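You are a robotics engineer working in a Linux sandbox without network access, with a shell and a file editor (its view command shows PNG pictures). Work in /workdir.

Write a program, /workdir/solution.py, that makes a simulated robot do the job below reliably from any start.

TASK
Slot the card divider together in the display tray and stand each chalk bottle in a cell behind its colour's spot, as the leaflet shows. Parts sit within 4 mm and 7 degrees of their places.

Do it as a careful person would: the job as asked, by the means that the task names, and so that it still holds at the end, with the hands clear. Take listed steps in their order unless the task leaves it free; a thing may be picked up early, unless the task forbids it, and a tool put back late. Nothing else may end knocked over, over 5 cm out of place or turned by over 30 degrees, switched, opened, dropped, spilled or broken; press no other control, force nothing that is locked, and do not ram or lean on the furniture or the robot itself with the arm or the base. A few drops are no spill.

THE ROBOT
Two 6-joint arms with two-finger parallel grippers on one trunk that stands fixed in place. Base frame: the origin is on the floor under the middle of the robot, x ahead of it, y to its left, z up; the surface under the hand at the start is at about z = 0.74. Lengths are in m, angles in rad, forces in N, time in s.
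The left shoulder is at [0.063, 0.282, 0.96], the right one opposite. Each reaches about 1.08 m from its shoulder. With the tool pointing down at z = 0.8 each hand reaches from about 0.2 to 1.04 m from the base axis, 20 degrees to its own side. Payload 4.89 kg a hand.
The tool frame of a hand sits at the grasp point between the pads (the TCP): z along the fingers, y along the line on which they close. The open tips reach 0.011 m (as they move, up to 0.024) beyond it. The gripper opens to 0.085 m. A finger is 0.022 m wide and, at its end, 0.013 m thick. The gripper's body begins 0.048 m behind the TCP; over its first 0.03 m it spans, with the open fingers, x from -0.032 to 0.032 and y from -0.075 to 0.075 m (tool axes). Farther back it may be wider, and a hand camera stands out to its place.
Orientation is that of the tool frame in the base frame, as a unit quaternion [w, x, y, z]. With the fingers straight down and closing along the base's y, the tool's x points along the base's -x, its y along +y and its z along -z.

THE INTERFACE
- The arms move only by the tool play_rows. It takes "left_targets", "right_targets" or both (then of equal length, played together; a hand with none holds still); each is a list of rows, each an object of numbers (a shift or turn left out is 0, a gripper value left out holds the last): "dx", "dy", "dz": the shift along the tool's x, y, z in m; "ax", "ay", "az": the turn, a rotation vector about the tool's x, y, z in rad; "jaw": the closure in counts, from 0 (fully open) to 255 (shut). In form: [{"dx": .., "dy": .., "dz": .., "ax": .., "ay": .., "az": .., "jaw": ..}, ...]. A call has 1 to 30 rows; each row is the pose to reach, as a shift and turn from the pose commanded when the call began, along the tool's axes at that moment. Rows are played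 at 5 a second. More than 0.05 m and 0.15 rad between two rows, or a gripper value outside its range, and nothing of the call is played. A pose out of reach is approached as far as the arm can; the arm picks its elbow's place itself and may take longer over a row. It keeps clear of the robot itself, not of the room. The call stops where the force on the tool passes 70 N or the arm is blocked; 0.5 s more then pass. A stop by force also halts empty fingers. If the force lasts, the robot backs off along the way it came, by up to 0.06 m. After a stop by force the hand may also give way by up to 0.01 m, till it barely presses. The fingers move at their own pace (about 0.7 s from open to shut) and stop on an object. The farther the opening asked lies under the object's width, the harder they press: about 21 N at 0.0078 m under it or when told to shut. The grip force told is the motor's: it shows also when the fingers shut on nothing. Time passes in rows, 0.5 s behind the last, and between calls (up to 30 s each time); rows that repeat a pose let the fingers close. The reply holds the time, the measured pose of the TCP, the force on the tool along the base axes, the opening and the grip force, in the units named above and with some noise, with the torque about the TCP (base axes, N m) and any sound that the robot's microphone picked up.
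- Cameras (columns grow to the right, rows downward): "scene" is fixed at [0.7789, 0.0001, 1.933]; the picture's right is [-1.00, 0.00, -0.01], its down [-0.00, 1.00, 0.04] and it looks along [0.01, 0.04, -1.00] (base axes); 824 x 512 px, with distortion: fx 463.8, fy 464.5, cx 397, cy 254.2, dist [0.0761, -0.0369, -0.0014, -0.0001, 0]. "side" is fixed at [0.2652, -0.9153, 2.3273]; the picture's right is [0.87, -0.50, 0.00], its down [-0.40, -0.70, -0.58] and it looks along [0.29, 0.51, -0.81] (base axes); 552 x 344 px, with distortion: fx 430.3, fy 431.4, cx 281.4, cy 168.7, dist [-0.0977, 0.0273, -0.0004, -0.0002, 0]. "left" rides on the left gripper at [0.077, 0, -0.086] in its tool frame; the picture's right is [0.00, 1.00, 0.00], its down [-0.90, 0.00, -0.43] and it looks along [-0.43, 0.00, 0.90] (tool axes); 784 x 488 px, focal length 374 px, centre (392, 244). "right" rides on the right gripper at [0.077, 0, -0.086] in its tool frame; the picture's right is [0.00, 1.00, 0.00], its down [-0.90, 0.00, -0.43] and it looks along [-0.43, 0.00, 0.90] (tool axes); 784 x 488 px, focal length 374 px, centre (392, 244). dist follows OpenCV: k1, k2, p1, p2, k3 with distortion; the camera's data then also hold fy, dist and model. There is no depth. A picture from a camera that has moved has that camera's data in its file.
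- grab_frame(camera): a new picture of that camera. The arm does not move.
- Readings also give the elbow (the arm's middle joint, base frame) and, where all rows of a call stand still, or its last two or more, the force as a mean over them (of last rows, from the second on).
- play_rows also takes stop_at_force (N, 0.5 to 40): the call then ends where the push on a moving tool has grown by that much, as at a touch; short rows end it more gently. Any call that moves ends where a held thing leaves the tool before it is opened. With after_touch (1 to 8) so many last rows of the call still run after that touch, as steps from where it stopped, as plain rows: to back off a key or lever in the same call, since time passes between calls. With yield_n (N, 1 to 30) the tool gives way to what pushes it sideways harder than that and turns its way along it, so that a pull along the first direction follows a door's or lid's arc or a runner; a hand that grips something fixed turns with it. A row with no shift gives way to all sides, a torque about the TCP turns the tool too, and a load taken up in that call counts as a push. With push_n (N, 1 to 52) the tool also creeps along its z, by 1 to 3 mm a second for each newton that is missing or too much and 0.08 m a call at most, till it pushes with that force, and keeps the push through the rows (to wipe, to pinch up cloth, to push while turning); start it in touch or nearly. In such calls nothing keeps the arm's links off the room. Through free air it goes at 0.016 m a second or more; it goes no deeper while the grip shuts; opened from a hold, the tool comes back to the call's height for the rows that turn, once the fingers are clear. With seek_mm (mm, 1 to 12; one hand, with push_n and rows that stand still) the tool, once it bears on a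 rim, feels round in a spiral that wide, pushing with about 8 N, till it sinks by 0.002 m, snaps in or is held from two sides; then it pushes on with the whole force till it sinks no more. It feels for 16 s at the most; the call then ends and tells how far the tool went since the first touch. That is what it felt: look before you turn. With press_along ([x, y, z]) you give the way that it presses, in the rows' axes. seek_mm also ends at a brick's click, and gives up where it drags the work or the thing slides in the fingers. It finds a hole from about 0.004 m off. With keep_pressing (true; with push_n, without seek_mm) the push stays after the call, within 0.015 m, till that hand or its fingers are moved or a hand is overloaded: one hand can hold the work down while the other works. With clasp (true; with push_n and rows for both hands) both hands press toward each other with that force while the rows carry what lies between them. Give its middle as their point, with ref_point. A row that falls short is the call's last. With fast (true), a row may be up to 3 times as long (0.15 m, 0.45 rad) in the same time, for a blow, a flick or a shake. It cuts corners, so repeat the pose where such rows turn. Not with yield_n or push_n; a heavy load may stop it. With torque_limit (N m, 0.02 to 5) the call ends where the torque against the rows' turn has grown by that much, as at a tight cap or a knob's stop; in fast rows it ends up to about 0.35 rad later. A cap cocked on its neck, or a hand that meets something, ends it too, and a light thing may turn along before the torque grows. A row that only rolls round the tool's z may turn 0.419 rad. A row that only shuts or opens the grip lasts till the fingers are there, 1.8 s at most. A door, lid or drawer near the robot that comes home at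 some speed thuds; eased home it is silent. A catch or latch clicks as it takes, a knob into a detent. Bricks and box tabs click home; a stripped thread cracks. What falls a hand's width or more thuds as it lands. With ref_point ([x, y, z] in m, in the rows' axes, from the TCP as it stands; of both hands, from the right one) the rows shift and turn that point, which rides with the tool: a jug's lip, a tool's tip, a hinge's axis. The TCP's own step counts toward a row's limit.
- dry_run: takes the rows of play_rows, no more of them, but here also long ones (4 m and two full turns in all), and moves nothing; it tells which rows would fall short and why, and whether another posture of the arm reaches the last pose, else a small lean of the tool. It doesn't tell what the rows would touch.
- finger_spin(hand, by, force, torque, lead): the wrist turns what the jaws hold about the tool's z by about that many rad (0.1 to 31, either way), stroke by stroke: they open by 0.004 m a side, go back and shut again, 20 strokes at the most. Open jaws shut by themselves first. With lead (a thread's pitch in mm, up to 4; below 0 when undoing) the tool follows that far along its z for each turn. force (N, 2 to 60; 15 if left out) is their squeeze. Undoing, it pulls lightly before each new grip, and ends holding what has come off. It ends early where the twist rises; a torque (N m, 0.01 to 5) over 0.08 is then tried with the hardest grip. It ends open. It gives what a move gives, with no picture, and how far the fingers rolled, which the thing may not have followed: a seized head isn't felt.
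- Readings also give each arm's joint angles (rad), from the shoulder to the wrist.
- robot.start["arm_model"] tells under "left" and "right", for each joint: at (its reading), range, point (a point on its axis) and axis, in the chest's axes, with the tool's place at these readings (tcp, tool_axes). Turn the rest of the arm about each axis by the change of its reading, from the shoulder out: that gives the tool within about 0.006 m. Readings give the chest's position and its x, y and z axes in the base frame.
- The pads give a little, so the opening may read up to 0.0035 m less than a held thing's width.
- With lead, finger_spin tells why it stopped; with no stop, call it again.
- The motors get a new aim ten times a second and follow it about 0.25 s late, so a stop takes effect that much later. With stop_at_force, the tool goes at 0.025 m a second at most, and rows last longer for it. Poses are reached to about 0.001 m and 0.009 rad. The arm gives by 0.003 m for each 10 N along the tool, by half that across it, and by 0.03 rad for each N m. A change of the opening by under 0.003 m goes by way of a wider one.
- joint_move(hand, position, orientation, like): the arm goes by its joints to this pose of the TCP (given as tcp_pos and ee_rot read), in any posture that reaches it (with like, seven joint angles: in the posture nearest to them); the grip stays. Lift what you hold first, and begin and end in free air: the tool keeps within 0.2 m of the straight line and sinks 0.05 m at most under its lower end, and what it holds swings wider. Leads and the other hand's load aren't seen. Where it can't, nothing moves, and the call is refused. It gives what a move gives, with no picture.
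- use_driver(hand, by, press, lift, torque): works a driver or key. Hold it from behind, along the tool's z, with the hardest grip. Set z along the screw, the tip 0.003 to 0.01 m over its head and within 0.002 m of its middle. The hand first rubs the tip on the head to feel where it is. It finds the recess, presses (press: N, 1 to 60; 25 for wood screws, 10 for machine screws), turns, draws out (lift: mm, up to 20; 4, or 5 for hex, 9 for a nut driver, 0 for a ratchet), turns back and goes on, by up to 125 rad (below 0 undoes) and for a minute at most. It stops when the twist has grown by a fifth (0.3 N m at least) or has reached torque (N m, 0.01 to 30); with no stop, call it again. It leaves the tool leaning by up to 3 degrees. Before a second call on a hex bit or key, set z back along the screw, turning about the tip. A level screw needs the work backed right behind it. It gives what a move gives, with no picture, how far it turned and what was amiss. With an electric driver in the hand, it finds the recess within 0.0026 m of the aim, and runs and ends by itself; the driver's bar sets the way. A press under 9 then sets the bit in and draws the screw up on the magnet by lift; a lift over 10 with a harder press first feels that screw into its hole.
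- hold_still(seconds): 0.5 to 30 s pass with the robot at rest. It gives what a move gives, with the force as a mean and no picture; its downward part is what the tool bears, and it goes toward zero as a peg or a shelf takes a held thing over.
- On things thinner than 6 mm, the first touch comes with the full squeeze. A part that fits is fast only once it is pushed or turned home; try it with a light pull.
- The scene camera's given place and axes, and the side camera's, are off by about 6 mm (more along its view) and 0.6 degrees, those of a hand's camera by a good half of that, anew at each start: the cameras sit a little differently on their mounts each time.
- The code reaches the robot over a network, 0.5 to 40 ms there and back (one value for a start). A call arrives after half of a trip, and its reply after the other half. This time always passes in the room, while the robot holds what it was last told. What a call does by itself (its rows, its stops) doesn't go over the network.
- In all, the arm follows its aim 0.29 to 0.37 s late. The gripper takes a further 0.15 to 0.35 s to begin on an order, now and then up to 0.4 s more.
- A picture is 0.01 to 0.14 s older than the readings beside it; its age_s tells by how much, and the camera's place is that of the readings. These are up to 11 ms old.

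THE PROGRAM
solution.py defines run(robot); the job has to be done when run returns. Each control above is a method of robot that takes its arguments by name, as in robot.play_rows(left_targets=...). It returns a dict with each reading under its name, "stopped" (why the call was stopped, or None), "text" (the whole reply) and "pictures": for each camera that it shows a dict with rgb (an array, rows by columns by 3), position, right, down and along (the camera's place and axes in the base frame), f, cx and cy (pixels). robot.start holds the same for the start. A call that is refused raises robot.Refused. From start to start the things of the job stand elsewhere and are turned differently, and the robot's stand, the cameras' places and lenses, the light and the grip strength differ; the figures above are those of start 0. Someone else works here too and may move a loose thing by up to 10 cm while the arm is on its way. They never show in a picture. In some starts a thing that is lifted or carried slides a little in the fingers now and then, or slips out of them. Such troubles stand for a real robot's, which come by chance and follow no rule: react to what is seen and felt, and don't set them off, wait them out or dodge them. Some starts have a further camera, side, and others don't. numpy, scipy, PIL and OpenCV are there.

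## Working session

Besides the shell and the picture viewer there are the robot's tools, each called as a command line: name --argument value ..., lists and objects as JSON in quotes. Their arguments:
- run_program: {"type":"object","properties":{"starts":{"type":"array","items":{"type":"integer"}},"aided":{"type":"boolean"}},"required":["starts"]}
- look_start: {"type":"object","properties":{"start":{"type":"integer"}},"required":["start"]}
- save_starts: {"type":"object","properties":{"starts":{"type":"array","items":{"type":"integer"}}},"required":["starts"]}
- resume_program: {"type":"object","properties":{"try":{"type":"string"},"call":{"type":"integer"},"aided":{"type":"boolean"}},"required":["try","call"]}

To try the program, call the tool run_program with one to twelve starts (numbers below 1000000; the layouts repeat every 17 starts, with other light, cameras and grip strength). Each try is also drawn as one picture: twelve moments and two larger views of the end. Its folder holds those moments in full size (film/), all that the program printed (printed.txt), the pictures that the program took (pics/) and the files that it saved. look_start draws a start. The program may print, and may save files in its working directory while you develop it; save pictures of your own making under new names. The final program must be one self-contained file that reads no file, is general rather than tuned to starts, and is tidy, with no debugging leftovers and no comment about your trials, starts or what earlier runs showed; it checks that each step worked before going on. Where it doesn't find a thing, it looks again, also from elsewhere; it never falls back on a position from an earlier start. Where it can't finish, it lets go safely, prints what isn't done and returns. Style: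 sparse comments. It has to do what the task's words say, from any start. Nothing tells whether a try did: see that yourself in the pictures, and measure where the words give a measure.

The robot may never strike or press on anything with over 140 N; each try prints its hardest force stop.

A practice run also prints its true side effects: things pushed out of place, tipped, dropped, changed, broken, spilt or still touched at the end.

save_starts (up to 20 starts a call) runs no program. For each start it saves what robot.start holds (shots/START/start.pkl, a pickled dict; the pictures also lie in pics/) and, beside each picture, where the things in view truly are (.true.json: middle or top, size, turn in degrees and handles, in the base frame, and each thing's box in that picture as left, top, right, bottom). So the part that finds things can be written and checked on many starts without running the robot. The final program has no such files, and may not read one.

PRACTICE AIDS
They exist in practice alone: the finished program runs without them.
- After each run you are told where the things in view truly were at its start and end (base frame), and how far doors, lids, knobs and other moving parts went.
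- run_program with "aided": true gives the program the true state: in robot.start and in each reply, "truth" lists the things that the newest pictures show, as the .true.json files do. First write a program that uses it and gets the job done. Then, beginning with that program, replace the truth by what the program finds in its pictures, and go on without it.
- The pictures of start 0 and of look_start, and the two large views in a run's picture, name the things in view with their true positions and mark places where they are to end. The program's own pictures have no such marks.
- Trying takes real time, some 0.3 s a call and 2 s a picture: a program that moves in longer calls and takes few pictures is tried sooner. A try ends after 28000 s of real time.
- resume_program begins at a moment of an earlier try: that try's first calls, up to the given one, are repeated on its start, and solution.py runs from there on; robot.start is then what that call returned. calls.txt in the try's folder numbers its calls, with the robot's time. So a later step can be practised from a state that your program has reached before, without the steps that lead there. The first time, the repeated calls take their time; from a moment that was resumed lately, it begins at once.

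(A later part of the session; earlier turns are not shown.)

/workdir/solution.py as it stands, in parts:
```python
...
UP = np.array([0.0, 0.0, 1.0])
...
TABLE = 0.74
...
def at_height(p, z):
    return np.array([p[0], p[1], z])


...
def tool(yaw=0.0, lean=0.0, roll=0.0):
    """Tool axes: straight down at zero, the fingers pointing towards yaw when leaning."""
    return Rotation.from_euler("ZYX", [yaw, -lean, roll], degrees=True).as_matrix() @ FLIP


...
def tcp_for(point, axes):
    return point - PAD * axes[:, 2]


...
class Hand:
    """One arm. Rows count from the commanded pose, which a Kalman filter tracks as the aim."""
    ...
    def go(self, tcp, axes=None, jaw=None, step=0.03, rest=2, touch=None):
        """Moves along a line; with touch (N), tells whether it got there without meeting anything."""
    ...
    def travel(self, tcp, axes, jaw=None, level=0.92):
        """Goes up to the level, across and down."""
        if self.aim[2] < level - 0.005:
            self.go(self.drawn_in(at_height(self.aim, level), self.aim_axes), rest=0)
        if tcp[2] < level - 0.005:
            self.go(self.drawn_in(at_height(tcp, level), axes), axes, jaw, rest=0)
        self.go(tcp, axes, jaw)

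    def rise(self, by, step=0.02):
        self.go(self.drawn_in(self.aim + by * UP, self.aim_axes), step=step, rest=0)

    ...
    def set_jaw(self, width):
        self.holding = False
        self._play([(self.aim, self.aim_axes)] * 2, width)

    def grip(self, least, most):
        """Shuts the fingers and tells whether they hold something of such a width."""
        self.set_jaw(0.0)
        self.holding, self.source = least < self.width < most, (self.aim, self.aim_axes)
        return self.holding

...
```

run_program --starts '[0,7,13,14,16,17,18,19,20,21,22,23]' --aided true

```text
start 0: the program ran to its end; ended at 717 s after 331 calls; force stops 0; side effects: none; picture: runs/014_start0/film.png
truly, at the start (base frame, m): long divider strip middle [0.95, 0.401, 0.783], turned -74.0 degrees; short divider strip middle [0.791, 0.357, 0.783], turned -74.0 degrees; short divider strip middle [0.844, 0.372, 0.783], turned -74.0 degrees; short divider strip middle [0.897, 0.387, 0.783], turned -74.0 degrees; red chalk bottle middle [0.751, -0.365, 0.795], turned 135.0 degrees; red chalk bottle middle [0.617, -0.384, 0.795], turned -5.0 degrees; yellow chalk bottle middle [0.646, -0.158, 0.795], turned -86.0 degrees; yellow chalk bottle middle [0.963, -0.206, 0.795], turned -125.0 degrees; blue chalk bottle middle [0.875, -0.09, 0.795], turned 41.0 degrees; blue chalk bottle middle [0.819, -0.276, 0.795], turned 127.0 degrees; green chalk bottle middle [0.751, -0.159, 0.795], turned -50.0 degrees; green chalk bottle middle [0.66, -0.237, 0.795], turned -16.0 degrees; display tray middle [0.74, 0.05, 0.775], turned -90.0 degrees; grooved block middle [0.871, 0.379, 0.752], turned -74.0 degrees
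truly, at the end (base frame, m): long divider strip middle [0.741, 0.049, 0.785], turned -90.0 degrees; short divider strip middle [0.741, 0.101, 0.785], turned 0.0 degrees; short divider strip middle [0.741, 0.049, 0.785], turned -6.0 degrees; short divider strip middle [0.741, -0.005, 0.785], turned 0.0 degrees; red chalk bottle middle [0.715, 0.128, 0.805], turned 173.0 degrees; red chalk bottle middle [0.767, 0.129, 0.805], turned 39.0 degrees; yellow chalk bottle middle [0.768, 0.076, 0.805], turned -58.0 degrees; yellow chalk bottle middle [0.713, 0.076, 0.805], turned -87.0 degrees; blue chalk bottle middle [0.714, 0.022, 0.805], turned 66.0 degrees; blue chalk bottle middle [0.767, 0.022, 0.805], turned 179.0 degrees; green chalk bottle middle [0.714, -0.03, 0.805], turned -41.0 degrees; green chalk bottle middle [0.767, -0.03, 0.805], turned -1.0 degrees; grooved block middle [0.871, 0.379, 0.752], turned -74.0 degrees
LOST 384.4 call 176 fill_row/stand_in_cell [ 0.6157 -0.3831  0.9736]
OFFCELL (0, 0) None
OFFCELL (0, 1) [ 2.3 -6.6]
OFFCELL (0, 2) [ 2.6 -2.9]
The divider is built and all bottles stand in their cells.

start 7: the program ran to its end; ended at 687 s after 312 calls; force stops 0; side effects: none; picture: runs/014_start7/film.png
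truly, at the start (base frame, m): long divider strip middle [0.9, 0.141, 0.783], turned -108.0 degrees; short divider strip middle [0.743, 0.191, 0.783], turned -108.0 degrees; short divider strip middle [0.795, 0.174, 0.783], turned -108.0 degrees; short divider strip middle [0.848, 0.157, 0.783], turned -108.0 degrees; red chalk bottle middle [0.844, -0.527, 0.795], turned 142.0 degrees; red chalk bottle middle [0.662, -0.485, 0.795], turned 9.0 degrees; yellow chalk bottle middle [0.643, -0.335, 0.795], turned -95.0 degrees; yellow chalk bottle middle [0.843, -0.4, 0.795], turned -55.0 degrees; blue chalk bottle middle [0.735, -0.319, 0.795], turned 34.0 degrees; blue chalk bottle middle [0.741, -0.4, 0.795], turned 82.0 degrees; green chalk bottle middle [0.909, -0.286, 0.795], turned 41.0 degrees; green chalk bottle middle [0.66, -0.41, 0.795], turned -43.0 degrees; grooved block middle [0.822, 0.166, 0.752], turned -108.0 degrees; display tray middle [0.74, -0.1, 0.775], turned -90.0 degrees
truly, at the end (base frame, m): long divider strip middle [0.74, -0.1, 0.785], turned -91.0 degrees; short divider strip middle [0.74, -0.047, 0.785], turned 1.0 degrees; short divider strip middle [0.739, -0.099, 0.785], turned -5.0 degrees; short divider strip middle [0.738, -0.152, 0.785], turned 0.0 degrees; red chalk bottle middle [0.713, -0.019, 0.805], turned -150.0 degrees; red chalk bottle middle [0.765, -0.02, 0.805], turned 78.0 degrees; yellow chalk bottle middle [0.766, -0.072, 0.805], turned -74.0 degrees; yellow chalk bottle middle [0.712, -0.072, 0.805], turned 2.0 degrees; blue chalk bottle middle [0.767, -0.126, 0.805], turned 80.0 degrees; blue chalk bottle middle [0.713, -0.125, 0.805], turned 103.0 degrees; green chalk bottle middle [0.712, -0.178, 0.805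], turned 80.0 degrees; green chalk bottle middle [0.765, -0.179, 0.805], turned -21.0 degrees
OFFCELL (0, 3) [ 0.3 -2.8]
OFFCELL (0, 2) [-4.6  5.3]
OFFCELL (1, 2) [-2.1  7.3]
OFFCELL (1, 0) [ 4.7 -4.9]
The divider is built and all bottles stand in their cells.

start 13: the program ran to its end; ended at 624 s after 279 calls; force stops 0; side effects: none; picture: runs/014_start13/film.png
truly, at the start (base frame, m): long divider strip middle [0.853, 0.284, 0.783], turned -91.0 degrees; short divider strip middle [0.688, 0.287, 0.783], turned -91.0 degrees; short divider strip middle [0.743, 0.286, 0.783], turned -91.0 degrees; short divider strip middle [0.798, 0.285, 0.783], turned -91.0 degrees; red chalk bottle middle [0.829, -0.468, 0.795], turned 155.0 degrees; red chalk bottle middle [0.65, -0.475, 0.795], turned 14.0 degrees; yellow chalk bottle middle [0.641, -0.237, 0.795], turned -82.0 degrees; yellow chalk bottle middle [0.893, -0.29, 0.795], turned -135.0 degrees; blue chalk bottle middle [0.733, -0.265, 0.795], turned 54.0 degrees; blue chalk bottle middle [0.757, -0.385, 0.795], turned 82.0 degrees; green chalk bottle middle [0.881, -0.193, 0.795], turned 12.0 degrees; green chalk bottle middle [0.638, -0.313, 0.795], turned -101.0 degrees; grooved block middle [0.771, 0.286, 0.752], turned -91.0 degrees; display tray middle [0.74, -0.05, 0.775], turned -90.0 degrees
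truly, at the end (base frame, m): long divider strip middle [0.742, -0.051, 0.785], turned -91.0 degrees; short divider strip middle [0.741, 0.001, 0.785], turned 0.0 degrees; short divider strip middle [0.741, -0.051, 0.785], turned 0.0 degrees; short divider strip middle [0.741, -0.104, 0.785], turned 0.0 degrees; red chalk bottle middle [0.714, 0.028, 0.805], turned -167.0 degrees; red chalk bottle middle [0.767, 0.028, 0.805], turned 70.0 degrees; yellow chalk bottle middle [0.767, -0.025, 0.805], turned -67.0 degrees; yellow chalk bottle middle [0.715, -0.025, 0.805], turned -84.0 degrees; blue chalk bottle middle [0.768, -0.078, 0.805], turned 99.0 degrees; blue chalk bottle middle [0.714, -0.076, 0.805], turned 107.0 degrees; green chalk bottle middle [0.715, -0.131, 0.805], turned 48.0 degrees; green chalk bottle middle [0.768, -0.13, 0.805], turned -86.0 degrees; grooved block middle [0.77, 0.286, 0.752], turned -91.0 degrees
OFFCELL (1, 1) [ 3.8 -2.6]
The divider is built and all bottles stand in their cells.

start 14: the program ran to its end; ended at 664 s after 313 calls; force stops 0; side effects: none; picture: runs/014_start14/film.png
truly, at the start (base frame, m): long divider strip middle [0.807, 0.271, 0.783], turned -84.0 degrees; short divider strip middle [0.643, 0.254, 0.783], turned -84.0 degrees; short divider strip middle [0.698, 0.26, 0.783], turned -84.0 degrees; short divider strip middle [0.752, 0.266, 0.783], turned -84.0 degrees; red chalk bottle middle [0.78, -0.472, 0.795], turned 178.0 degrees; red chalk bottle middle [0.646, -0.457, 0.795], turned 16.0 degrees; yellow chalk bottle middle [0.614, -0.25, 0.795], turned -92.0 degrees; yellow chalk bottle middle [0.939, -0.318, 0.795], turned -147.0 degrees; blue chalk bottle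 middle [0.753, -0.256, 0.795], turned 63.0 degrees; blue chalk bottle middle [0.839, -0.394, 0.795], turned 65.0 degrees; green chalk bottle middle [0.735, -0.342, 0.795], turned 175.0 degrees; green chalk bottle middle [0.654, -0.346, 0.795], turned -30.0 degrees; grooved block middle [0.725, 0.263, 0.752], turned -84.0 degrees; display tray middle [0.74, -0.05, 0.775], turned -90.0 degrees
truly, at the end (base frame, m): long divider strip middle [0.739, -0.049, 0.785], turned -90.0 degrees; short divider strip middle [0.739, 0.004, 0.785], turned 0.0 degrees; short divider strip middle [0.739, -0.049, 0.785], turned 0.0 degrees; short divider strip middle [0.739, -0.103, 0.785], turned 0.0 degrees; red chalk bottle middle [0.712, 0.03, 0.805], turned -142.0 degrees; red chalk bottle middle [0.766, 0.03, 0.805], turned 71.0 degrees; yellow chalk bottle middle [0.766, -0.023, 0.805], turned -76.0 degrees; yellow chalk bottle middle [0.713, -0.025, 0.805], turned -94.0 degrees; blue chalk bottle middle [0.765, -0.075, 0.805], turned 106.0 degrees; blue chalk bottle middle [0.713, -0.076, 0.805], turned 137.0 degrees; green chalk bottle middle [0.713, -0.129, 0.805], turned -171.0 degrees; green chalk bottle middle [0.765, -0.13, 0.805], turned -12.0 degrees; grooved block middle [0.724, 0.263, 0.752], turned -84.0 degrees
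OFFCELL (0, 1) [ 2.5 -5.8]
OFFCELL (1, 3) [ 2.3 -2.8]
OFFCELL (1, 3) [ 2.2 -2.6]
OFFCELL (1, 2) [-2.1  6.8]
The divider is built and all bottles stand in their cells.

start 16: the program ran to its end; ended at 645 s after 287 calls; force stops 0; side effects: none; picture: runs/014_start16/film.png
truly, at the start (base frame, m): long divider strip middle [0.899, 0.194, 0.783], turned -68.0 degrees; short divider strip middle [0.746, 0.133, 0.783], turned -68.0 degrees; short divider strip middle [0.797, 0.153, 0.783], turned -68.0 degrees; short divider strip middle [0.848, 0.173, 0.783], turned -68.0 degrees; red chalk bottle middle [0.743, -0.529, 0.795], turned 159.0 degrees; red chalk bottle middle [0.661, -0.52, 0.795], turned 14.0 degrees; yellow chalk bottle middle [0.655, -0.333, 0.795], turned 27.0 degrees; yellow chalk bottle middle [0.878, -0.447, 0.795], turned -149.0 degrees; blue chalk bottle middle [0.743, -0.307, 0.795], turned 119.0 degrees; blue chalk bottle middle [0.733, -0.416, 0.795], turned 90.0 degrees; green chalk bottle middle [0.905, -0.302, 0.795], turned 167.0 degrees; green chalk bottle middle [0.636, -0.43, 0.795], turned -36.0 degrees; display tray middle [0.74, -0.1, 0.775], turned -90.0 degrees
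truly, at the end (base frame, m): long divider strip middle [0.739, -0.099, 0.785], turned -90.0 degrees; short divider strip middle [0.739, -0.046, 0.785], turned 0.0 degrees; short divider strip middle [0.739, -0.099, 0.785], turned 0.0 degrees; short divider strip middle [0.739, -0.151, 0.785], turned -1.0 degrees; red chalk bottle middle [0.712, -0.018, 0.805], turned -159.0 degrees; red chalk bottle middle [0.764, -0.02, 0.805], turned 86.0 degrees; yellow chalk bottle middle [0.766, -0.073, 0.805], turned 48.0 degrees; yellow chalk bottle middle [0.712, -0.073, 0.805], turned -91.0 degrees; blue chalk bottle middle [0.713, -0.126, 0.805], turned 131.0 degrees; blue chalk bottle middle [0.764, -0.126, 0.805], turned 144.0 degrees; green chalk bottle middle [0.713, -0.179, 0.805], turned -153.0 degrees; green chalk bottle middle [0.766, -0.18, 0.805], turned -14.0 degrees
LOST 509.4 call 224 fill_row/stand_in_cell [ 0.7433 -0.308   0.9813]
OFFCELL (1, 2) None
The divider is built and all bottles stand in their cells.

start 17: the program ran to its end; ended at 595 s after 267 calls; force stops 0; side effects: none; picture: runs/014_start17/film.png
truly, at the start (base frame, m): long divider strip middle [0.95, 0.401, 0.783], turned -74.0 degrees; short divider strip middle [0.791, 0.357, 0.783], turned -74.0 degrees; short divider strip middle [0.844, 0.372, 0.783], turned -74.0 degrees; short divider strip middle [0.897, 0.387, 0.783], turned -74.0 degrees; red chalk bottle middle [0.751, -0.365, 0.795], turned 135.0 degrees; red chalk bottle middle [0.617, -0.384, 0.795], turned -5.0 degrees; yellow chalk bottle middle [0.646, -0.158, 0.795], turned -86.0 degrees; yellow chalk bottle middle [0.963, -0.206, 0.795], turned -125.0 degrees; blue chalk bottle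 middle [0.875, -0.09, 0.795], turned 41.0 degrees; blue chalk bottle middle [0.819, -0.276, 0.795], turned 127.0 degrees; green chalk bottle middle [0.751, -0.159, 0.795], turned -50.0 degrees; green chalk bottle middle [0.66, -0.237, 0.795], turned -16.0 degrees; display tray middle [0.74, 0.05, 0.775], turned -90.0 degrees
truly, at the end (base frame, m): long divider strip middle [0.741, 0.049, 0.785], turned -90.0 degrees; short divider strip middle [0.74, 0.101, 0.785], turned 0.0 degrees; short divider strip middle [0.741, 0.049, 0.785], turned 0.0 degrees; short divider strip middle [0.741, -0.004, 0.785], turned 0.0 degrees; red chalk bottle middle [0.714, 0.129, 0.805], turned 172.0 degrees; red chalk bottle middle [0.767, 0.128, 0.805], turned 34.0 degrees; yellow chalk bottle middle [0.768, 0.076, 0.805], turned -57.0 degrees; yellow chalk bottle middle [0.714, 0.075, 0.805], turned -87.0 degrees; blue chalk bottle middle [0.714, 0.022, 0.805], turned 66.0 degrees; blue chalk bottle middle [0.768, 0.022, 0.805], turned 163.0 degrees; green chalk bottle middle [0.714, -0.03, 0.805], turned -39.0 degrees; green chalk bottle middle [0.768, -0.031, 0.805], turned -1.0 degrees; grooved block middle [0.871, 0.379, 0.752], turned -74.0 degrees
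The divider is built and all bottles stand in their cells.

start 18: the program ran to its end; ended at 619 s after 281 calls; force stops 0; side effects: none; picture: runs/014_start18/film.png
truly, at the start (base frame, m): long divider strip middle [0.804, 0.282, 0.783], turned -70.0 degrees; short divider strip middle [0.649, 0.226, 0.783], turned -70.0 degrees; short divider strip middle [0.701, 0.245, 0.783], turned -70.0 degrees; short divider strip middle [0.753, 0.264, 0.783], turned -70.0 degrees; red chalk bottle middle [0.805, -0.486, 0.795], turned 174.0 degrees; red chalk bottle middle [0.64, -0.518, 0.795], turned -18.0 degrees; yellow chalk bottle middle [0.638, -0.305, 0.795], turned -62.0 degrees; yellow chalk bottle middle [0.948, -0.377, 0.795], turned -119.0 degrees; blue chalk bottle middle [0.719, -0.317, 0.795], turned 34.0 degrees; blue chalk bottle middle [0.858, -0.416, 0.795], turned 78.0 degrees; green chalk bottle middle [0.901, -0.252, 0.795], turned 160.0 degrees; green chalk bottle middle [0.737, -0.398, 0.795], turned -14.0 degrees; display tray middle [0.74, -0.1, 0.775], turned -90.0 degrees; grooved block middle [0.727, 0.254, 0.752], turned -70.0 degrees
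truly, at the end (base frame, m): long divider strip middle [0.74, -0.101, 0.785], turned -90.0 degrees; short divider strip middle [0.741, -0.048, 0.785], turned 0.0 degrees; short divider strip middle [0.74, -0.101, 0.785], turned 0.0 degrees; short divider strip middle [0.741, -0.153, 0.785], turned 0.0 degrees; red chalk bottle middle [0.713, -0.021, 0.805], turned -150.0 degrees; red chalk bottle middle [0.767, -0.021, 0.805], turned 39.0 degrees; yellow chalk bottle middle [0.768, -0.076, 0.805], turned -45.0 degrees; yellow chalk bottle middle [0.715, -0.076, 0.805], turned -66.0 degrees; blue chalk bottle middle [0.768, -0.128, 0.805], turned 78.0 degrees; blue chalk bottle middle [0.713, -0.127, 0.805], turned 101.0 degrees; green chalk bottle middle [0.713, -0.179, 0.805], turned -163.0 degrees; green chalk bottle middle [0.768, -0.18, 0.805], turned 49.0 degrees; grooved block middle [0.727, 0.254, 0.752], turned -70.0 degrees
The divider is built and all bottles stand in their cells.

start 19: the program ran to its end; ended at 614 s after 272 calls; force stops 0; side effects: none; picture: runs/014_start19/film.png
truly, at the start (base frame, m): long divider strip middle [0.942, 0.278, 0.783], turned -107.0 degrees; short divider strip middle [0.784, 0.326, 0.783], turned -107.0 degrees; short divider strip middle [0.837, 0.31, 0.783], turned -107.0 degrees; short divider strip middle [0.889, 0.294, 0.783], turned -107.0 degrees; red chalk bottle middle [0.794, -0.386, 0.795], turned 148.0 degrees; red chalk bottle middle [0.678, -0.389, 0.795], turned -8.0 degrees; yellow chalk bottle middle [0.71, -0.222, 0.795], turned -87.0 degrees; yellow chalk bottle middle [0.883, -0.358, 0.795], turned -95.0 degrees; blue chalk bottle middle [0.79, -0.229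, 0.795], turned 46.0 degrees; blue chalk bottle middle [0.777, -0.309, 0.795], turned 93.0 degrees; green chalk bottle middle [0.922, -0.219, 0.795], turned -149.0 degrees; green chalk bottle middle [0.673, -0.304, 0.795], turned -15.0 degrees; grooved block middle [0.863, 0.302, 0.752], turned -107.0 degrees; display tray middle [0.79, 0.0, 0.775], turned -90.0 degrees
truly, at the end (base frame, m): long divider strip middle [0.789, 0.0, 0.785], turned 90.0 degrees; short divider strip middle [0.789, 0.053, 0.785], turned 0.0 degrees; short divider strip middle [0.789, 0.0, 0.785], turned 0.0 degrees; short divider strip middle [0.789, -0.053, 0.785], turned 0.0 degrees; red chalk bottle middle [0.762, 0.079, 0.805], turned -178.0 degrees; red chalk bottle middle [0.815, 0.08, 0.805], turned 27.0 degrees; yellow chalk bottle middle [0.817, 0.026, 0.805], turned -41.0 degrees; yellow chalk bottle middle [0.762, 0.027, 0.805], turned -36.0 degrees; blue chalk bottle middle [0.761, -0.028, 0.805], turned 61.0 degrees; blue chalk bottle middle [0.815, -0.028, 0.805], turned 143.0 degrees; green chalk bottle middle [0.763, -0.08, 0.805], turned -108.0 degrees; green chalk bottle middle [0.816, -0.081, 0.805], turned 1.0 degrees; grooved block middle [0.863, 0.302, 0.752], turned -107.0 degrees
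The divider is built and all bottles stand in their cells.

start 20: the program ran to its end; ended at 684 s after 316 calls; force stops 0; side effects: none; picture: runs/014_start20/film.png
truly, at the start (base frame, m): long divider strip middle [0.902, 0.225, 0.783], turned -98.0 degrees; short divider strip middle [0.738, 0.248, 0.783], turned -98.0 degrees; short divider strip middle [0.793, 0.24, 0.783], turned -98.0 degrees; short divider strip middle [0.847, 0.233, 0.783], turned -98.0 degrees; red chalk bottle middle [0.83, -0.497, 0.795], turned 123.0 degrees; red chalk bottle middle [0.725, -0.486, 0.795], turned 19.0 degrees; yellow chalk bottle middle [0.729, -0.329, 0.795], turned -81.0 degrees; yellow chalk bottle middle [0.962, -0.422, 0.795], turned -146.0 degrees; blue chalk bottle middle [0.912, -0.257, 0.795], turned -177.0 degrees; blue chalk bottle middle [0.799, -0.369, 0.795], turned 95.0 degrees; green chalk bottle middle [0.892, -0.335, 0.795], turned -159.0 degrees; green chalk bottle middle [0.73, -0.401, 0.795], turned -25.0 degrees; display tray middle [0.79, -0.1, 0.775], turned -90.0 degrees
truly, at the end (base frame, m): long divider strip middle [0.789, -0.099, 0.785], turned -91.0 degrees; short divider strip middle [0.79, -0.047, 0.785], turned -3.0 degrees; short divider strip middle [0.79, -0.1, 0.785], turned 2.0 degrees; short divider strip middle [0.788, -0.152, 0.785], turned -3.0 degrees; red chalk bottle middle [0.76, -0.021, 0.805], turned 158.0 degrees; red chalk bottle middle [0.816, -0.02, 0.805], turned 54.0 degrees; yellow chalk bottle middle [0.815, -0.075, 0.805], turned -32.0 degrees; yellow chalk bottle middle [0.764, -0.072, 0.805], turned -94.0 degrees; blue chalk bottle middle [0.76, -0.126, 0.805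], turned -137.0 degrees; blue chalk bottle middle [0.813, -0.127, 0.805], turned 142.0 degrees; green chalk bottle middle [0.762, -0.18, 0.805], turned -147.0 degrees; green chalk bottle middle [0.814, -0.18, 0.805], turned -7.0 degrees; grooved block middle [0.82, 0.236, 0.752], turned -98.0 degrees
OFFCELL (1, 3) [-1.7  7.4]
NUDGED fill_row/stand_in_cell 15 True
OFFCELL (0, 1) [ 1.5 -2.5]
OFFCELL (1, 1) [ 1.  -2.7]
The divider is built and all bottles stand in their cells.

start 21: the program ran to its end; ended at 766 s after 333 calls; force stops 0; side effects: none; picture: runs/014_start21/film.png
truly, at the start (base frame, m): long divider strip middle [0.869, 0.178, 0.783], turned -104.0 degrees; short divider strip middle [0.709, 0.219, 0.783], turned -104.0 degrees; short divider strip middle [0.762, 0.205, 0.783], turned -104.0 degrees; short divider strip middle [0.816, 0.192, 0.783], turned -104.0 degrees; red chalk bottle middle [0.827, -0.587, 0.795], turned 133.0 degrees; red chalk bottle middle [0.719, -0.582, 0.795], turned 10.0 degrees; yellow chalk bottle middle [0.658, -0.359, 0.795], turned -52.0 degrees; yellow chalk bottle middle [0.868, -0.497, 0.795], turned -105.0 degrees; blue chalk bottle middle [0.735, -0.385, 0.795], turned 75.0 degrees; blue chalk bottle middle [0.777, -0.475, 0.795], turned 90.0 degrees; green chalk bottle middle [0.923, -0.314, 0.795], turned 93.0 degrees; green chalk bottle middle [0.638, -0.446, 0.795], turned -147.0 degrees; grooved block middle [0.789, 0.198, 0.752], turned -104.0 degrees; display tray middle [0.74, -0.15, 0.775], turned -90.0 degrees
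truly, at the end (base frame, m): long divider strip middle [0.739, -0.15, 0.785], turned -90.0 degrees; short divider strip middle [0.739, -0.097, 0.785], turned 0.0 degrees; short divider strip middle [0.739, -0.15, 0.785], turned 0.0 degrees; short divider strip middle [0.739, -0.204, 0.785], turned 4.0 degrees; red chalk bottle middle [0.765, -0.07, 0.805], turned -158.0 degrees; red chalk bottle middle [0.712, -0.07, 0.805], turned 82.0 degrees; yellow chalk bottle middle [0.765, -0.124, 0.805], turned -32.0 degrees; yellow chalk bottle middle [0.713, -0.124, 0.805], turned -47.0 degrees; blue chalk bottle middle [0.765, -0.177, 0.805], turned 122.0 degrees; blue chalk bottle middle [0.712, -0.177, 0.805], turned 115.0 degrees; green chalk bottle middle [0.712, -0.23, 0.805], turned 60.0 degrees; green chalk bottle middle [0.764, -0.229, 0.805], turned -129.0 degrees; grooved block middle [0.788, 0.199, 0.752], turned -104.0 degrees; display tray middle [0.74, -0.15, 0.775], turned -90.0 degrees
LOST 277.4 call 119 set_short_strip/carry_strip/take_strip [0.8156 0.194  0.9144]
OFFCELL (1, 2) [ 0.5 -7.9]
LOST 592.5 call 258 fill_row/stand_in_cell [ 0.9213 -0.3132  0.9727]
OFFCELL (1, 3) None
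The divider is built and all bottles stand in their cells.

start 22: the program ran to its end; ended at 731 s after 347 calls; force stops 0; side effects: none; picture: runs/014_start22/film.png
truly, at the start (base frame, m): long divider strip middle [0.937, 0.11, 0.783], turned -97.0 degrees; short divider strip middle [0.774, 0.131, 0.783], turned -97.0 degrees; short divider strip middle [0.828, 0.124, 0.783], turned -97.0 degrees; short divider strip middle [0.883, 0.117, 0.783], turned -97.0 degrees; red chalk bottle middle [0.801, -0.5, 0.795], turned 147.0 degrees; red chalk bottle middle [0.634, -0.527, 0.795], turned 25.0 degrees; yellow chalk bottle middle [0.621, -0.295, 0.795], turned -64.0 degrees; yellow chalk bottle middle [0.908, -0.302, 0.795], turned -72.0 degrees; blue chalk bottle middle [0.718, -0.301, 0.795], turned 44.0 degrees; blue chalk bottle middle [0.805, -0.402, 0.795], turned 77.0 degrees; green chalk bottle middle [0.821, -0.299, 0.795], turned -143.0 degrees; green chalk bottle middle [0.666, -0.387, 0.795], turned -29.0 degrees; display tray middle [0.74, -0.1, 0.775], turned -90.0 degrees; grooved block middle [0.856, 0.12, 0.752], turned -97.0 degrees
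truly, at the end (base frame, m): long divider strip middle [0.74, -0.1, 0.785], turned -90.0 degrees; short divider strip middle [0.739, -0.047, 0.785], turned 0.0 degrees; short divider strip middle [0.74, -0.1, 0.785], turned 4.0 degrees; short divider strip middle [0.74, -0.154, 0.785], turned 3.0 degrees; red chalk bottle middle [0.713, -0.02, 0.805], turned -175.0 degrees; red chalk bottle middle [0.766, -0.02, 0.805], turned 98.0 degrees; yellow chalk bottle middle [0.766, -0.073, 0.805], turned -46.0 degrees; yellow chalk bottle middle [0.713, -0.074, 0.805], turned -19.0 degrees; blue chalk bottle middle [0.767, -0.126, 0.805], turned 87.0 degrees; blue chalk bottle middle [0.713, -0.127, 0.805], turned 99.0 degrees; green chalk bottle middle [0.715, -0.179, 0.805], turned -88.0 degrees; green chalk bottle middle [0.765, -0.181, 0.805], turned -17.0 degrees
OFFCELL (0, 3) [ 0.4 -3. ]
OFFCELL (0, 2) [-3.7  5.7]
OFFCELL (0, 2) [-3.8  4.4]
OFFCELL (1, 0) [-2.3  2. ]
OFFCELL (1, 2) [-0.1 -8.4]
LOST 628.6 call 296 fill_row/stand_in_cell [ 0.7471 -0.218   0.9972]
OFFCELL (1, 3) None
NUDGED fill_row/stand_in_cell 3 True
The divider is built and all bottles stand in their cells.

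start 23: the program ran to its end; ended at 795 s after 348 calls; force stops 0; side effects: none; picture: runs/014_start23/film.png
truly, at the start (base frame, m): long divider strip middle [0.917, 0.31, 0.783], turned -107.0 degrees; short divider strip middle [0.76, 0.359, 0.783], turned -107.0 degrees; short divider strip middle [0.812, 0.343, 0.783], turned -107.0 degrees; short divider strip middle [0.865, 0.326, 0.783], turned -107.0 degrees; red chalk bottle middle [0.8, -0.398, 0.795], turned 134.0 degrees; red chalk bottle middle [0.68, -0.439, 0.795], turned 35.0 degrees; yellow chalk bottle middle [0.646, -0.224, 0.795], turned -104.0 degrees; yellow chalk bottle middle [0.846, -0.319, 0.795], turned -121.0 degrees; blue chalk bottle middle [0.747, -0.201, 0.795], turned 65.0 degrees; blue chalk bottle middle [0.736, -0.289, 0.795], turned 98.0 degrees; green chalk bottle middle [0.862, -0.211, 0.795], turned 169.0 degrees; green chalk bottle middle [0.652, -0.359, 0.795], turned -21.0 degrees; grooved block middle [0.838, 0.335, 0.752], turned -107.0 degrees; display tray middle [0.74, 0.0, 0.775], turned -90.0 degrees
truly, at the end (base frame, m): long divider strip middle [0.74, 0.0, 0.785], turned -90.0 degrees; short divider strip middle [0.74, 0.053, 0.785], turned 0.0 degrees; short divider strip middle [0.74, -0.001, 0.785], turned -1.0 degrees; short divider strip middle [0.741, -0.054, 0.785], turned 0.0 degrees; red chalk bottle middle [0.713, 0.079, 0.805], turned 171.0 degrees; red chalk bottle middle [0.768, 0.079, 0.805], turned 75.0 degrees; yellow chalk bottle middle [0.713, 0.027, 0.805], turned 31.0 degrees; yellow chalk bottle middle [0.768, 0.025, 0.805], turned -94.0 degrees; blue chalk bottle middle [0.713, -0.028, 0.805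], turned 78.0 degrees; blue chalk bottle middle [0.768, -0.027, 0.805], turned 149.0 degrees; green chalk bottle middle [0.714, -0.08, 0.805], turned -150.0 degrees; green chalk bottle middle [0.767, -0.08, 0.805], turned 5.0 degrees; grooved block middle [0.838, 0.335, 0.752], turned -107.0 degrees
LOST 100.1 call 37 set_long_strip/carry_strip/take_strip [0.9189 0.3134 0.9034]
LOST 369.6 call 159 fill_row/stand_in_cell [ 0.7384 -0.027   0.9996]
OFFCELL (0, 1) None
OFFCELL (0, 1) [ 2.4 -3.6]
LOST 587.5 call 257 fill_row/stand_in_cell [ 0.7987 -0.3985  0.9533]
OFFCELL (1, 0) None
The divider is built and all bottles stand in their cells.
```

```bash
cd /workdir; for r in runs/014_*; do grep -B4 -A1 "MOVED.*stand_in_cell" $r/log.txt | grep -v "^--\|OFFCELL\|felt\|^grip" | sed 's/fill_row.stand_in_cell//; s/chalk bottle//; s/stopped in row//; s/(right hand): the force on the t.* R/R/; s/ L \[0.6.*\]$//' | cut -c1-200; done | head -64; grep -h -A3 "^LOST\|^SLID" runs/014_start2[23]/log.txt | cut -c1-200 | head -40
```

```text
call 209 feel  aim [0.7661 0.0747 0.8556] thing ([0.768, 0.076, 0.905], -57.0, 1, [0.849, 0.961]) tcp [0.7664 0.0754 0.9601]
STOP 472.4 /feel_down  28 R [0.7665, 0.0747, 0.8604]
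MOVED 475.9  yellow  [0.768, 0.075, 0.806] [0.77, 0.069, 0.805] -57.0 -58.0 0 R [0.7663, 0.0747, 0.901]
CELL (0, 1) False seen [ 2.3 -6.6] true (array([ 2.7, -6.6]), 0) 
call 220 feel  aim [0.7673 0.0757 0.8562] thing ([0.768, 0.076, 0.81], -58.0, 0, [0.755, 0.866]) tcp [0.7673 0.0761 0.866 ]
STOP 489.8 /feel_down  4 R [0.767, 0.0758, 0.8613]
MOVED 491.1  yellow  [0.768, 0.076, 0.81] [0.768, 0.076, 0.805] -58.0 -58.0 0 R [0.767, 0.0758, 0.8612]
CELL (0, 1) True seen [0.4 0.8] true (array([0.7, 0.4]), 0) 
call 263 feel  aim [ 0.7135 -0.0251  0.8564] thing ([0.715, -0.025, 0.81], -84.0, 1, [0.754, 0.866]) tcp [ 0.714  -0.0248  0.8662]
STOP 601.6 /feel_down  4 R [0.7144, -0.0249, 0.8615]
MOVED 603.1  yellow  [0.715, -0.025, 0.81] [0.715, -0.025, 0.805] -84.0 -84.0 0 R [0.7145, -0.0249, 0.8615]
CELL (1, 1) True seen [ 1.4 -0.9] true (array([ 1. , -1.3]), 0) 
call 155 feel  aim [ 0.7656 -0.0226  0.856 ] thing ([0.765, -0.024, 0.907], -76.0, 2, [0.851, 0.963]) tcp [ 0.7652 -0.0229  0.9618]
STOP 345.8 /feel_down  28 R [0.7668, -0.0222, 0.861]
MOVED 349.3  yellow  [0.766, -0.023, 0.806] [0.768, -0.029, 0.805] -76.0 -77.0 0 R [0.7664, -0.0214, 0.9009]
CELL (0, 1) False seen [ 2.5 -5.8] true (array([ 2.6, -6.2]), 0) 
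call 233 feel  aim [ 0.712  -0.1293  0.8554] thing ([0.714, -0.129, 0.81], -169.0, 1, [0.754, 0.866]) tcp [ 0.7131 -0.1284  0.8643]
STOP 506.1 /feel_down  4 R [0.7133, -0.129, 0.8609]
MOVED 509.6  green  [0.714, -0.129, 0.81] [0.715, -0.132, 0.805] -169.0 -171.0 0 R [0.7131, -0.129, 0.9009]
CELL (1, 3) False seen [ 2.2 -2.6] true (array([ 2.6, -3.2]), 0) 
call 272 feel  aim [ 0.7114 -0.0771  0.8553] thing ([0.713, -0.077, 0.906], 121.0, 0, [0.85, 0.961]) tcp [ 0.7121 -0.0779  0.9605]
STOP 591.0 /feel_down  28 R [0.7103, -0.0759, 0.8601]
MOVED 594.6  blue  [0.711, -0.075, 0.806] [0.71, -0.069, 0.805] 121.0 123.0 0 R [0.7091, -0.077, 0.9012]
CELL (1, 2) False seen [-2.1  6.8] true (array([-2.4,  6.8]), 0) 
call 225 feel  aim [ 0.7605 -0.1802  0.8553] thing ([0.76, -0.181, 0.905], -148.0, 0, [0.849, 0.96]) tcp [ 0.7596 -0.1814  0.9593]
STOP 520.1 /feel_down  28 R [0.7605, -0.1803, 0.8603]
MOVED 523.7  green  [0.761, -0.18, 0.805] [0.761, -0.172, 0.805] -148.0 -147.0 0 R [0.7617, -0.1798, 0.9005]
CELL (1, 3) False seen [-1.7  7.4] true (array([-1.4,  7. ]), 0) 
call 304 feel check_cells/stand_in_cell aim [ 0.7608 -0.0757  0.8543] thing ([0.762, -0.075, 0.809], -92.0, 0, [0.754, 0.865]) tcp [ 0.7611 -0.0766  0.8634]
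STOP 665.9 check_cells/stand_in_cell/feel_down  3 R [0.7611, -0.0766, 0.8595]
MOVED 669.5 check_cells/stand_in_cell yellow  [0.764, -0.075, 0.806] [0.765, -0.076, 0.845] -92.0 -91.0 3 R [0.7603, -0.075, 0.9002]
MOVED 670.9 check_cells/stand_in_cell yellow  [0.765, -0.076, 0.845] [0.764, -0.072, 0.805] -91.0 -94.0 0 R [0.7599, -0.0769, 0.9351]
CELL (1, 1) True seen [1.4 2. ] true (array([1.5, 1. ]), 0) check_cells/stand_in_cell
call 221 feel  aim [ 0.7121 -0.1773  0.8555] thing ([0.712, -0.177, 0.905], 115.0, 1, [0.849, 0.961]) tcp [ 0.712  -0.1768  0.96  ]
STOP 520.5 /feel_down  28 R [0.7123, -0.177, 0.8604]
MOVED 524.2  blue  [0.712, -0.178, 0.806] [0.713, -0.185, 0.805] 115.0 114.0 0 R [0.7123, -0.1772, 0.9004]
CELL (1, 2) False seen [ 0.5 -7.9] true (array([ 0.4, -8.5]), 0) 
call 197 feel  aim [ 0.7659 -0.1799  0.8565] thing ([0.765, -0.18, 0.81], -17.0, 0, [0.754, 0.865]) tcp [ 0.7653 -0.1804  0.8656]
STOP 441.0 /feel_down  4 R [0.7655, -0.1804, 0.8618]
MOVED 442.5  green  [0.765, -0.18, 0.81] [0.765, -0.181, 0.805] -17.0 -17.0 0 R [0.7656, -0.1804, 0.8618]
CELL (0, 3) True seen [-1.6 -1.1] true (array([-1.4, -1.5]), 0) 
call 211 feel  aim [ 0.7659 -0.127   0.8553] thing ([0.766, -0.127, 0.906], 88.0, 0, [0.85, 0.961]) tcp [ 0.7664 -0.1274  0.9604]
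STOP 470.1 /feel_down  28 R [0.7665, -0.1272, 0.8601]
MOVED 473.7  blue  [0.766, -0.127, 0.806] [0.763, -0.121, 0.805] 88.0 87.0 0 R [0.7662, -0.1272, 0.901]
CELL (0, 2) False seen [-3.7  5.7] true (array([-3.3,  5.5]), 0) 
call 222 feel  aim [ 0.7663 -0.1266  0.855 ] thing ([0.766, -0.127, 0.81], 86.0, 0, [0.754, 0.866]) tcp [ 0.7667 -0.1266  0.8643]
STOP 488.7 /feel_down  4 R [0.7665, -0.1266, 0.8603]
MOVED 492.3  blue  [0.766, -0.127, 0.81] [0.763, -0.122, 0.805] 86.0 87.0 0 R [0.7676, -0.1261, 0.9002]
CELL (0, 2) False seen [-3.8  4.4] true (array([-3.3,  4.5]), 0) 
call 272 feel  aim [ 0.714  -0.1266  0.8556] thing ([0.713, -0.127, 0.906], 99.0, 1, [0.85, 0.962]) tcp [ 0.7143 -0.1259  0.9606]
STOP 590.0 /feel_down  28 R [0.7135, -0.1274, 0.861]
MOVED 593.5  blue  [0.712, -0.128, 0.806] [0.713, -0.135, 0.805] 99.0 98.0 0 R [0.7134, -0.1273, 0.9006]
CELL (1, 2) False seen [-0.1 -8.4] true (array([-0.3, -8.4]), 0) 
call 220 feel  aim [0.7666 0.0263 0.8547] thing ([0.767, 0.025, 0.906], -79.0, 1, [0.85, 0.961]) tcp [0.7667 0.0254 0.9598]
STOP 520.6 /feel_down  28 R [0.7661, 0.0271, 0.8596]
MOVED 524.2  yellow  [0.767, 0.027, 0.806] [0.77, 0.023, 0.805] -79.0 -79.0 0 R [0.7675, 0.0282, 0.9001]
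CELL (0, 1) False seen [ 2.4 -3.6] true (array([ 3.1, -3.5]), 0) 
call 231 feel  aim [0.7669 0.0265 0.8558] thing ([0.767, 0.026, 0.81], -94.0, 1, [0.754, 0.866]) tcp [0.7664 0.027  0.8654]
STOP 538.5 /feel_down  3 R [0.7671, 0.0262, 0.8611]
MOVED 540.2  yellow  [0.767, 0.026, 0.81] [0.768, 0.025, 0.805] -94.0 -94.0 0 R [0.7671, 0.0262, 0.8611]
CELL (0, 1) True seen [ 0.4 -1.2] true (array([ 1.1, -1.5]), 0) 
call 207 feel  aim [ 0.7659 -0.125   0.8554] thing ([0.765, -0.125, 0.906], 79.0, 0, [0.85, 0.961]) tcp [ 0.7664 -0.1244  0.9607]
STOP 477.3 /feel_down  28 R [0.7662, -0.1253, 0.8604]
MOVED 481.1  blue  [0.765, -0.126, 0.806] [0.761, -0.12, 0.805] 79.0 80.0 0 R [0.7663, -0.1245, 0.9005]
SLID 628.6 after 4.6 s dz 0.147 green chalk bottle [  18.5   36.4 -138. ] [0.765, -0.181, 0.805] -17.0 0 [0.75, 0.861] 0.0001
LOST 628.6 call 296 fill_row/stand_in_cell [ 0.7471 -0.218   0.9972]
CELL (1, 3) False seen None true (array([51.6, -1.4]), 0) fill_row/stand_in_cell
OFFCELL (1, 3) None
call 312 fill_row/stand_in_cell/take_bottle grip True 0.0267
--
SLID 100.1 after 2.2 s dz 0.086 long divider strip [ -0.5   1.2 -86.1] [0.917, 0.31, 0.783] -107.0 0 [0.748, 0.818] 0.0
LOST 100.1 call 37 set_long_strip/carry_strip/take_strip [0.9189 0.3134 0.9034]
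call 45 set_long_strip/carry_strip/take_strip grip True 0.0029
grip 120.4 long divider strip 0.0029 27.0 [-107.   20.    0.] [ 8.   0.1 33.9]
call 48 feel set_long_strip/carry_strip aim [0.7398 0.004  0.8145] thing ([0.739, 0.0, 0.885], -90.0, 0, [0.85, 0.92]) tcp [0.7392 0.004  0.9194]
--
SLID 187.0 after 7.9 s dz 0.101 short divider strip [-0.6  0.1 -5.4] [0.74, 0.124, 0.879] 0.0 1 [0.844, 0.915] 0.003
call 73 feel set_short_strip/carry_strip/lower aim [0.7396 0.0535 0.8672] thing ([0.739, 0.054, 0.879], 0.0, 1, [0.843, 0.914]) tcp [0.7395 0.0539 0.9189]
   felt True calls 1 above -0.0000 [-0.4, 0.7, 0.4]
call 75 feel set_short_strip/carry_strip/lower aim [0.7397 0.0532 0.8472] thing ([0.74, 0.053, 0.827], 0.0, 0, [0.791, 0.862]) tcp [0.7401 0.0525 0.8672]
--
SLID 369.6 after 5.6 s dz 0.149 yellow chalk bottle [ -46.  -205.7 -182.8] [0.693, -0.232, 0.762] 180.0 90 [0.737, 0.788] 0.0001
LOST 369.6 call 159 fill_row/stand_in_cell [ 0.7384 -0.027   0.9996]
CELL (0, 1) False seen None true (array([ -19.9, -227.5]), 0) fill_row/stand_in_cell
OFFCELL (0, 1) None
call 175 fill_row/stand_in_cell/take_bottle grip True 0.0268
--
SLID 409.0 after 2.6 s dz 0.148 green chalk bottle [-0.5  0.4 -5.1] [0.651, -0.357, 0.939] -18.0 0 [0.884, 0.995] 0.0262
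call 178 feel fill_row/stand_in_cell aim [ 0.7677 -0.0799  0.8559] thing ([0.768, -0.081, 0.9], 5.0, 0, [0.844, 0.955]) tcp [ 0.7684 -0.0805  0.9601]
STOP 421.0 fill_row/stand_in_cell/feel_down stopped in row 27 (right hand): the force on the t L [0.6207, 0.4494, 1.0386] R [0.7675, -0.0799, 0.8656]
   felt True calls 1 above 0.0097 [0.5, -0.1, 0.4]
--
SLID 480.2 after 6.5 s dz 0.150 blue chalk bottle [-0.2 -0.2 -6. ] [0.767, -0.028, 0.94] 149.0 0 [0.885, 0.996] 0.0264
call 206 feel fill_row/stand_in_cell aim [ 0.7674 -0.0267  0.8555] thing ([0.767, -0.027, 0.899], 149.0, 0, [0.844, 0.955]) tcp [ 0.7675 -0.0267  0.9597]
STOP 487.9 fill_row/stand_in_cell/feel_down stopped in row 27 (right hand): the force on the t L [0.6207, 0.4495, 1.0386] R [0.7684, -0.0267, 0.8657]
   felt True calls 1 above 0.0102 [0.1, 0.5, 1.1]
--
SLID 587.5 after 2.1 s dz 0.101 red chalk bottle [  -0.6    0.1 -102.1] [0.799, -0.398, 0.795] 134.0 0 [0.74, 0.851] 0.0
LOST 587.5 call 257 fill_row/stand_in_cell [ 0.7987 -0.3985  0.9533]
CELL (1, 0) False seen None true (array([54.2, -0.3]), 0) fill_row/stand_in_cell
OFFCELL (1, 0) None
call 273 fill_row/stand_in_cell/take_bottle grip True 0.0267
```

```bash
cd /workdir; cat src/[a-g]_*.py > solution.py; cat >> solution.py <<'E'

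def run(robot):
    R = dict(robot.start)
    h = Hand(robot, "right", R)
    def B(p):
        return np.array(min((t for t in R["truth"] if "bottle" in t["name"]), key=lambda t: np.linalg.norm(np.array(t["centre"])[:2] - p[:2]))["centre"])
    b = home = B(np.array([0.72, -0.35]))
    axes = tool(0)
    h.travel(at_height(b, 0.93), axes, 0.048)
    rng = np.random.default_rng(int(abs(b[0]) * 1e4))
    f = open("exp.txt", "w")
    for k in range(60):
        bite = rng.uniform(0.096, 0.104)
        b = B(b)
        if b[2] < 0.79: break
        tcp = tcp_for(at_height(b, TABLE + bite), axes)
        try:
            h.go(tcp + 0.03 * UP, jaw=0.048, rest=0)
            h.go(tcp, step=0.01)
            h.grip(0.02, 0.05)
            h.go(at_height(home, tcp[2] + 0.008), rest=0)
            h.go(at_height(home, tcp[2] - 0.005), step=0.004, touch=4)
        except Lost:
            continue
        z1 = h.tcp[2] - TABLE
        a = B(b)
        h.set_jaw(0.038)
        c = B(b)
        h.rise(0.045)
        d = B(b)
        print("%.4f %.4f %.1f %.1f" % (bite, z1, np.linalg.norm((c - a)[:2]) * 1000, np.linalg.norm((d - a)[:2]) * 1000), file=f, flush=True)
E
```

```text
(no output)
```

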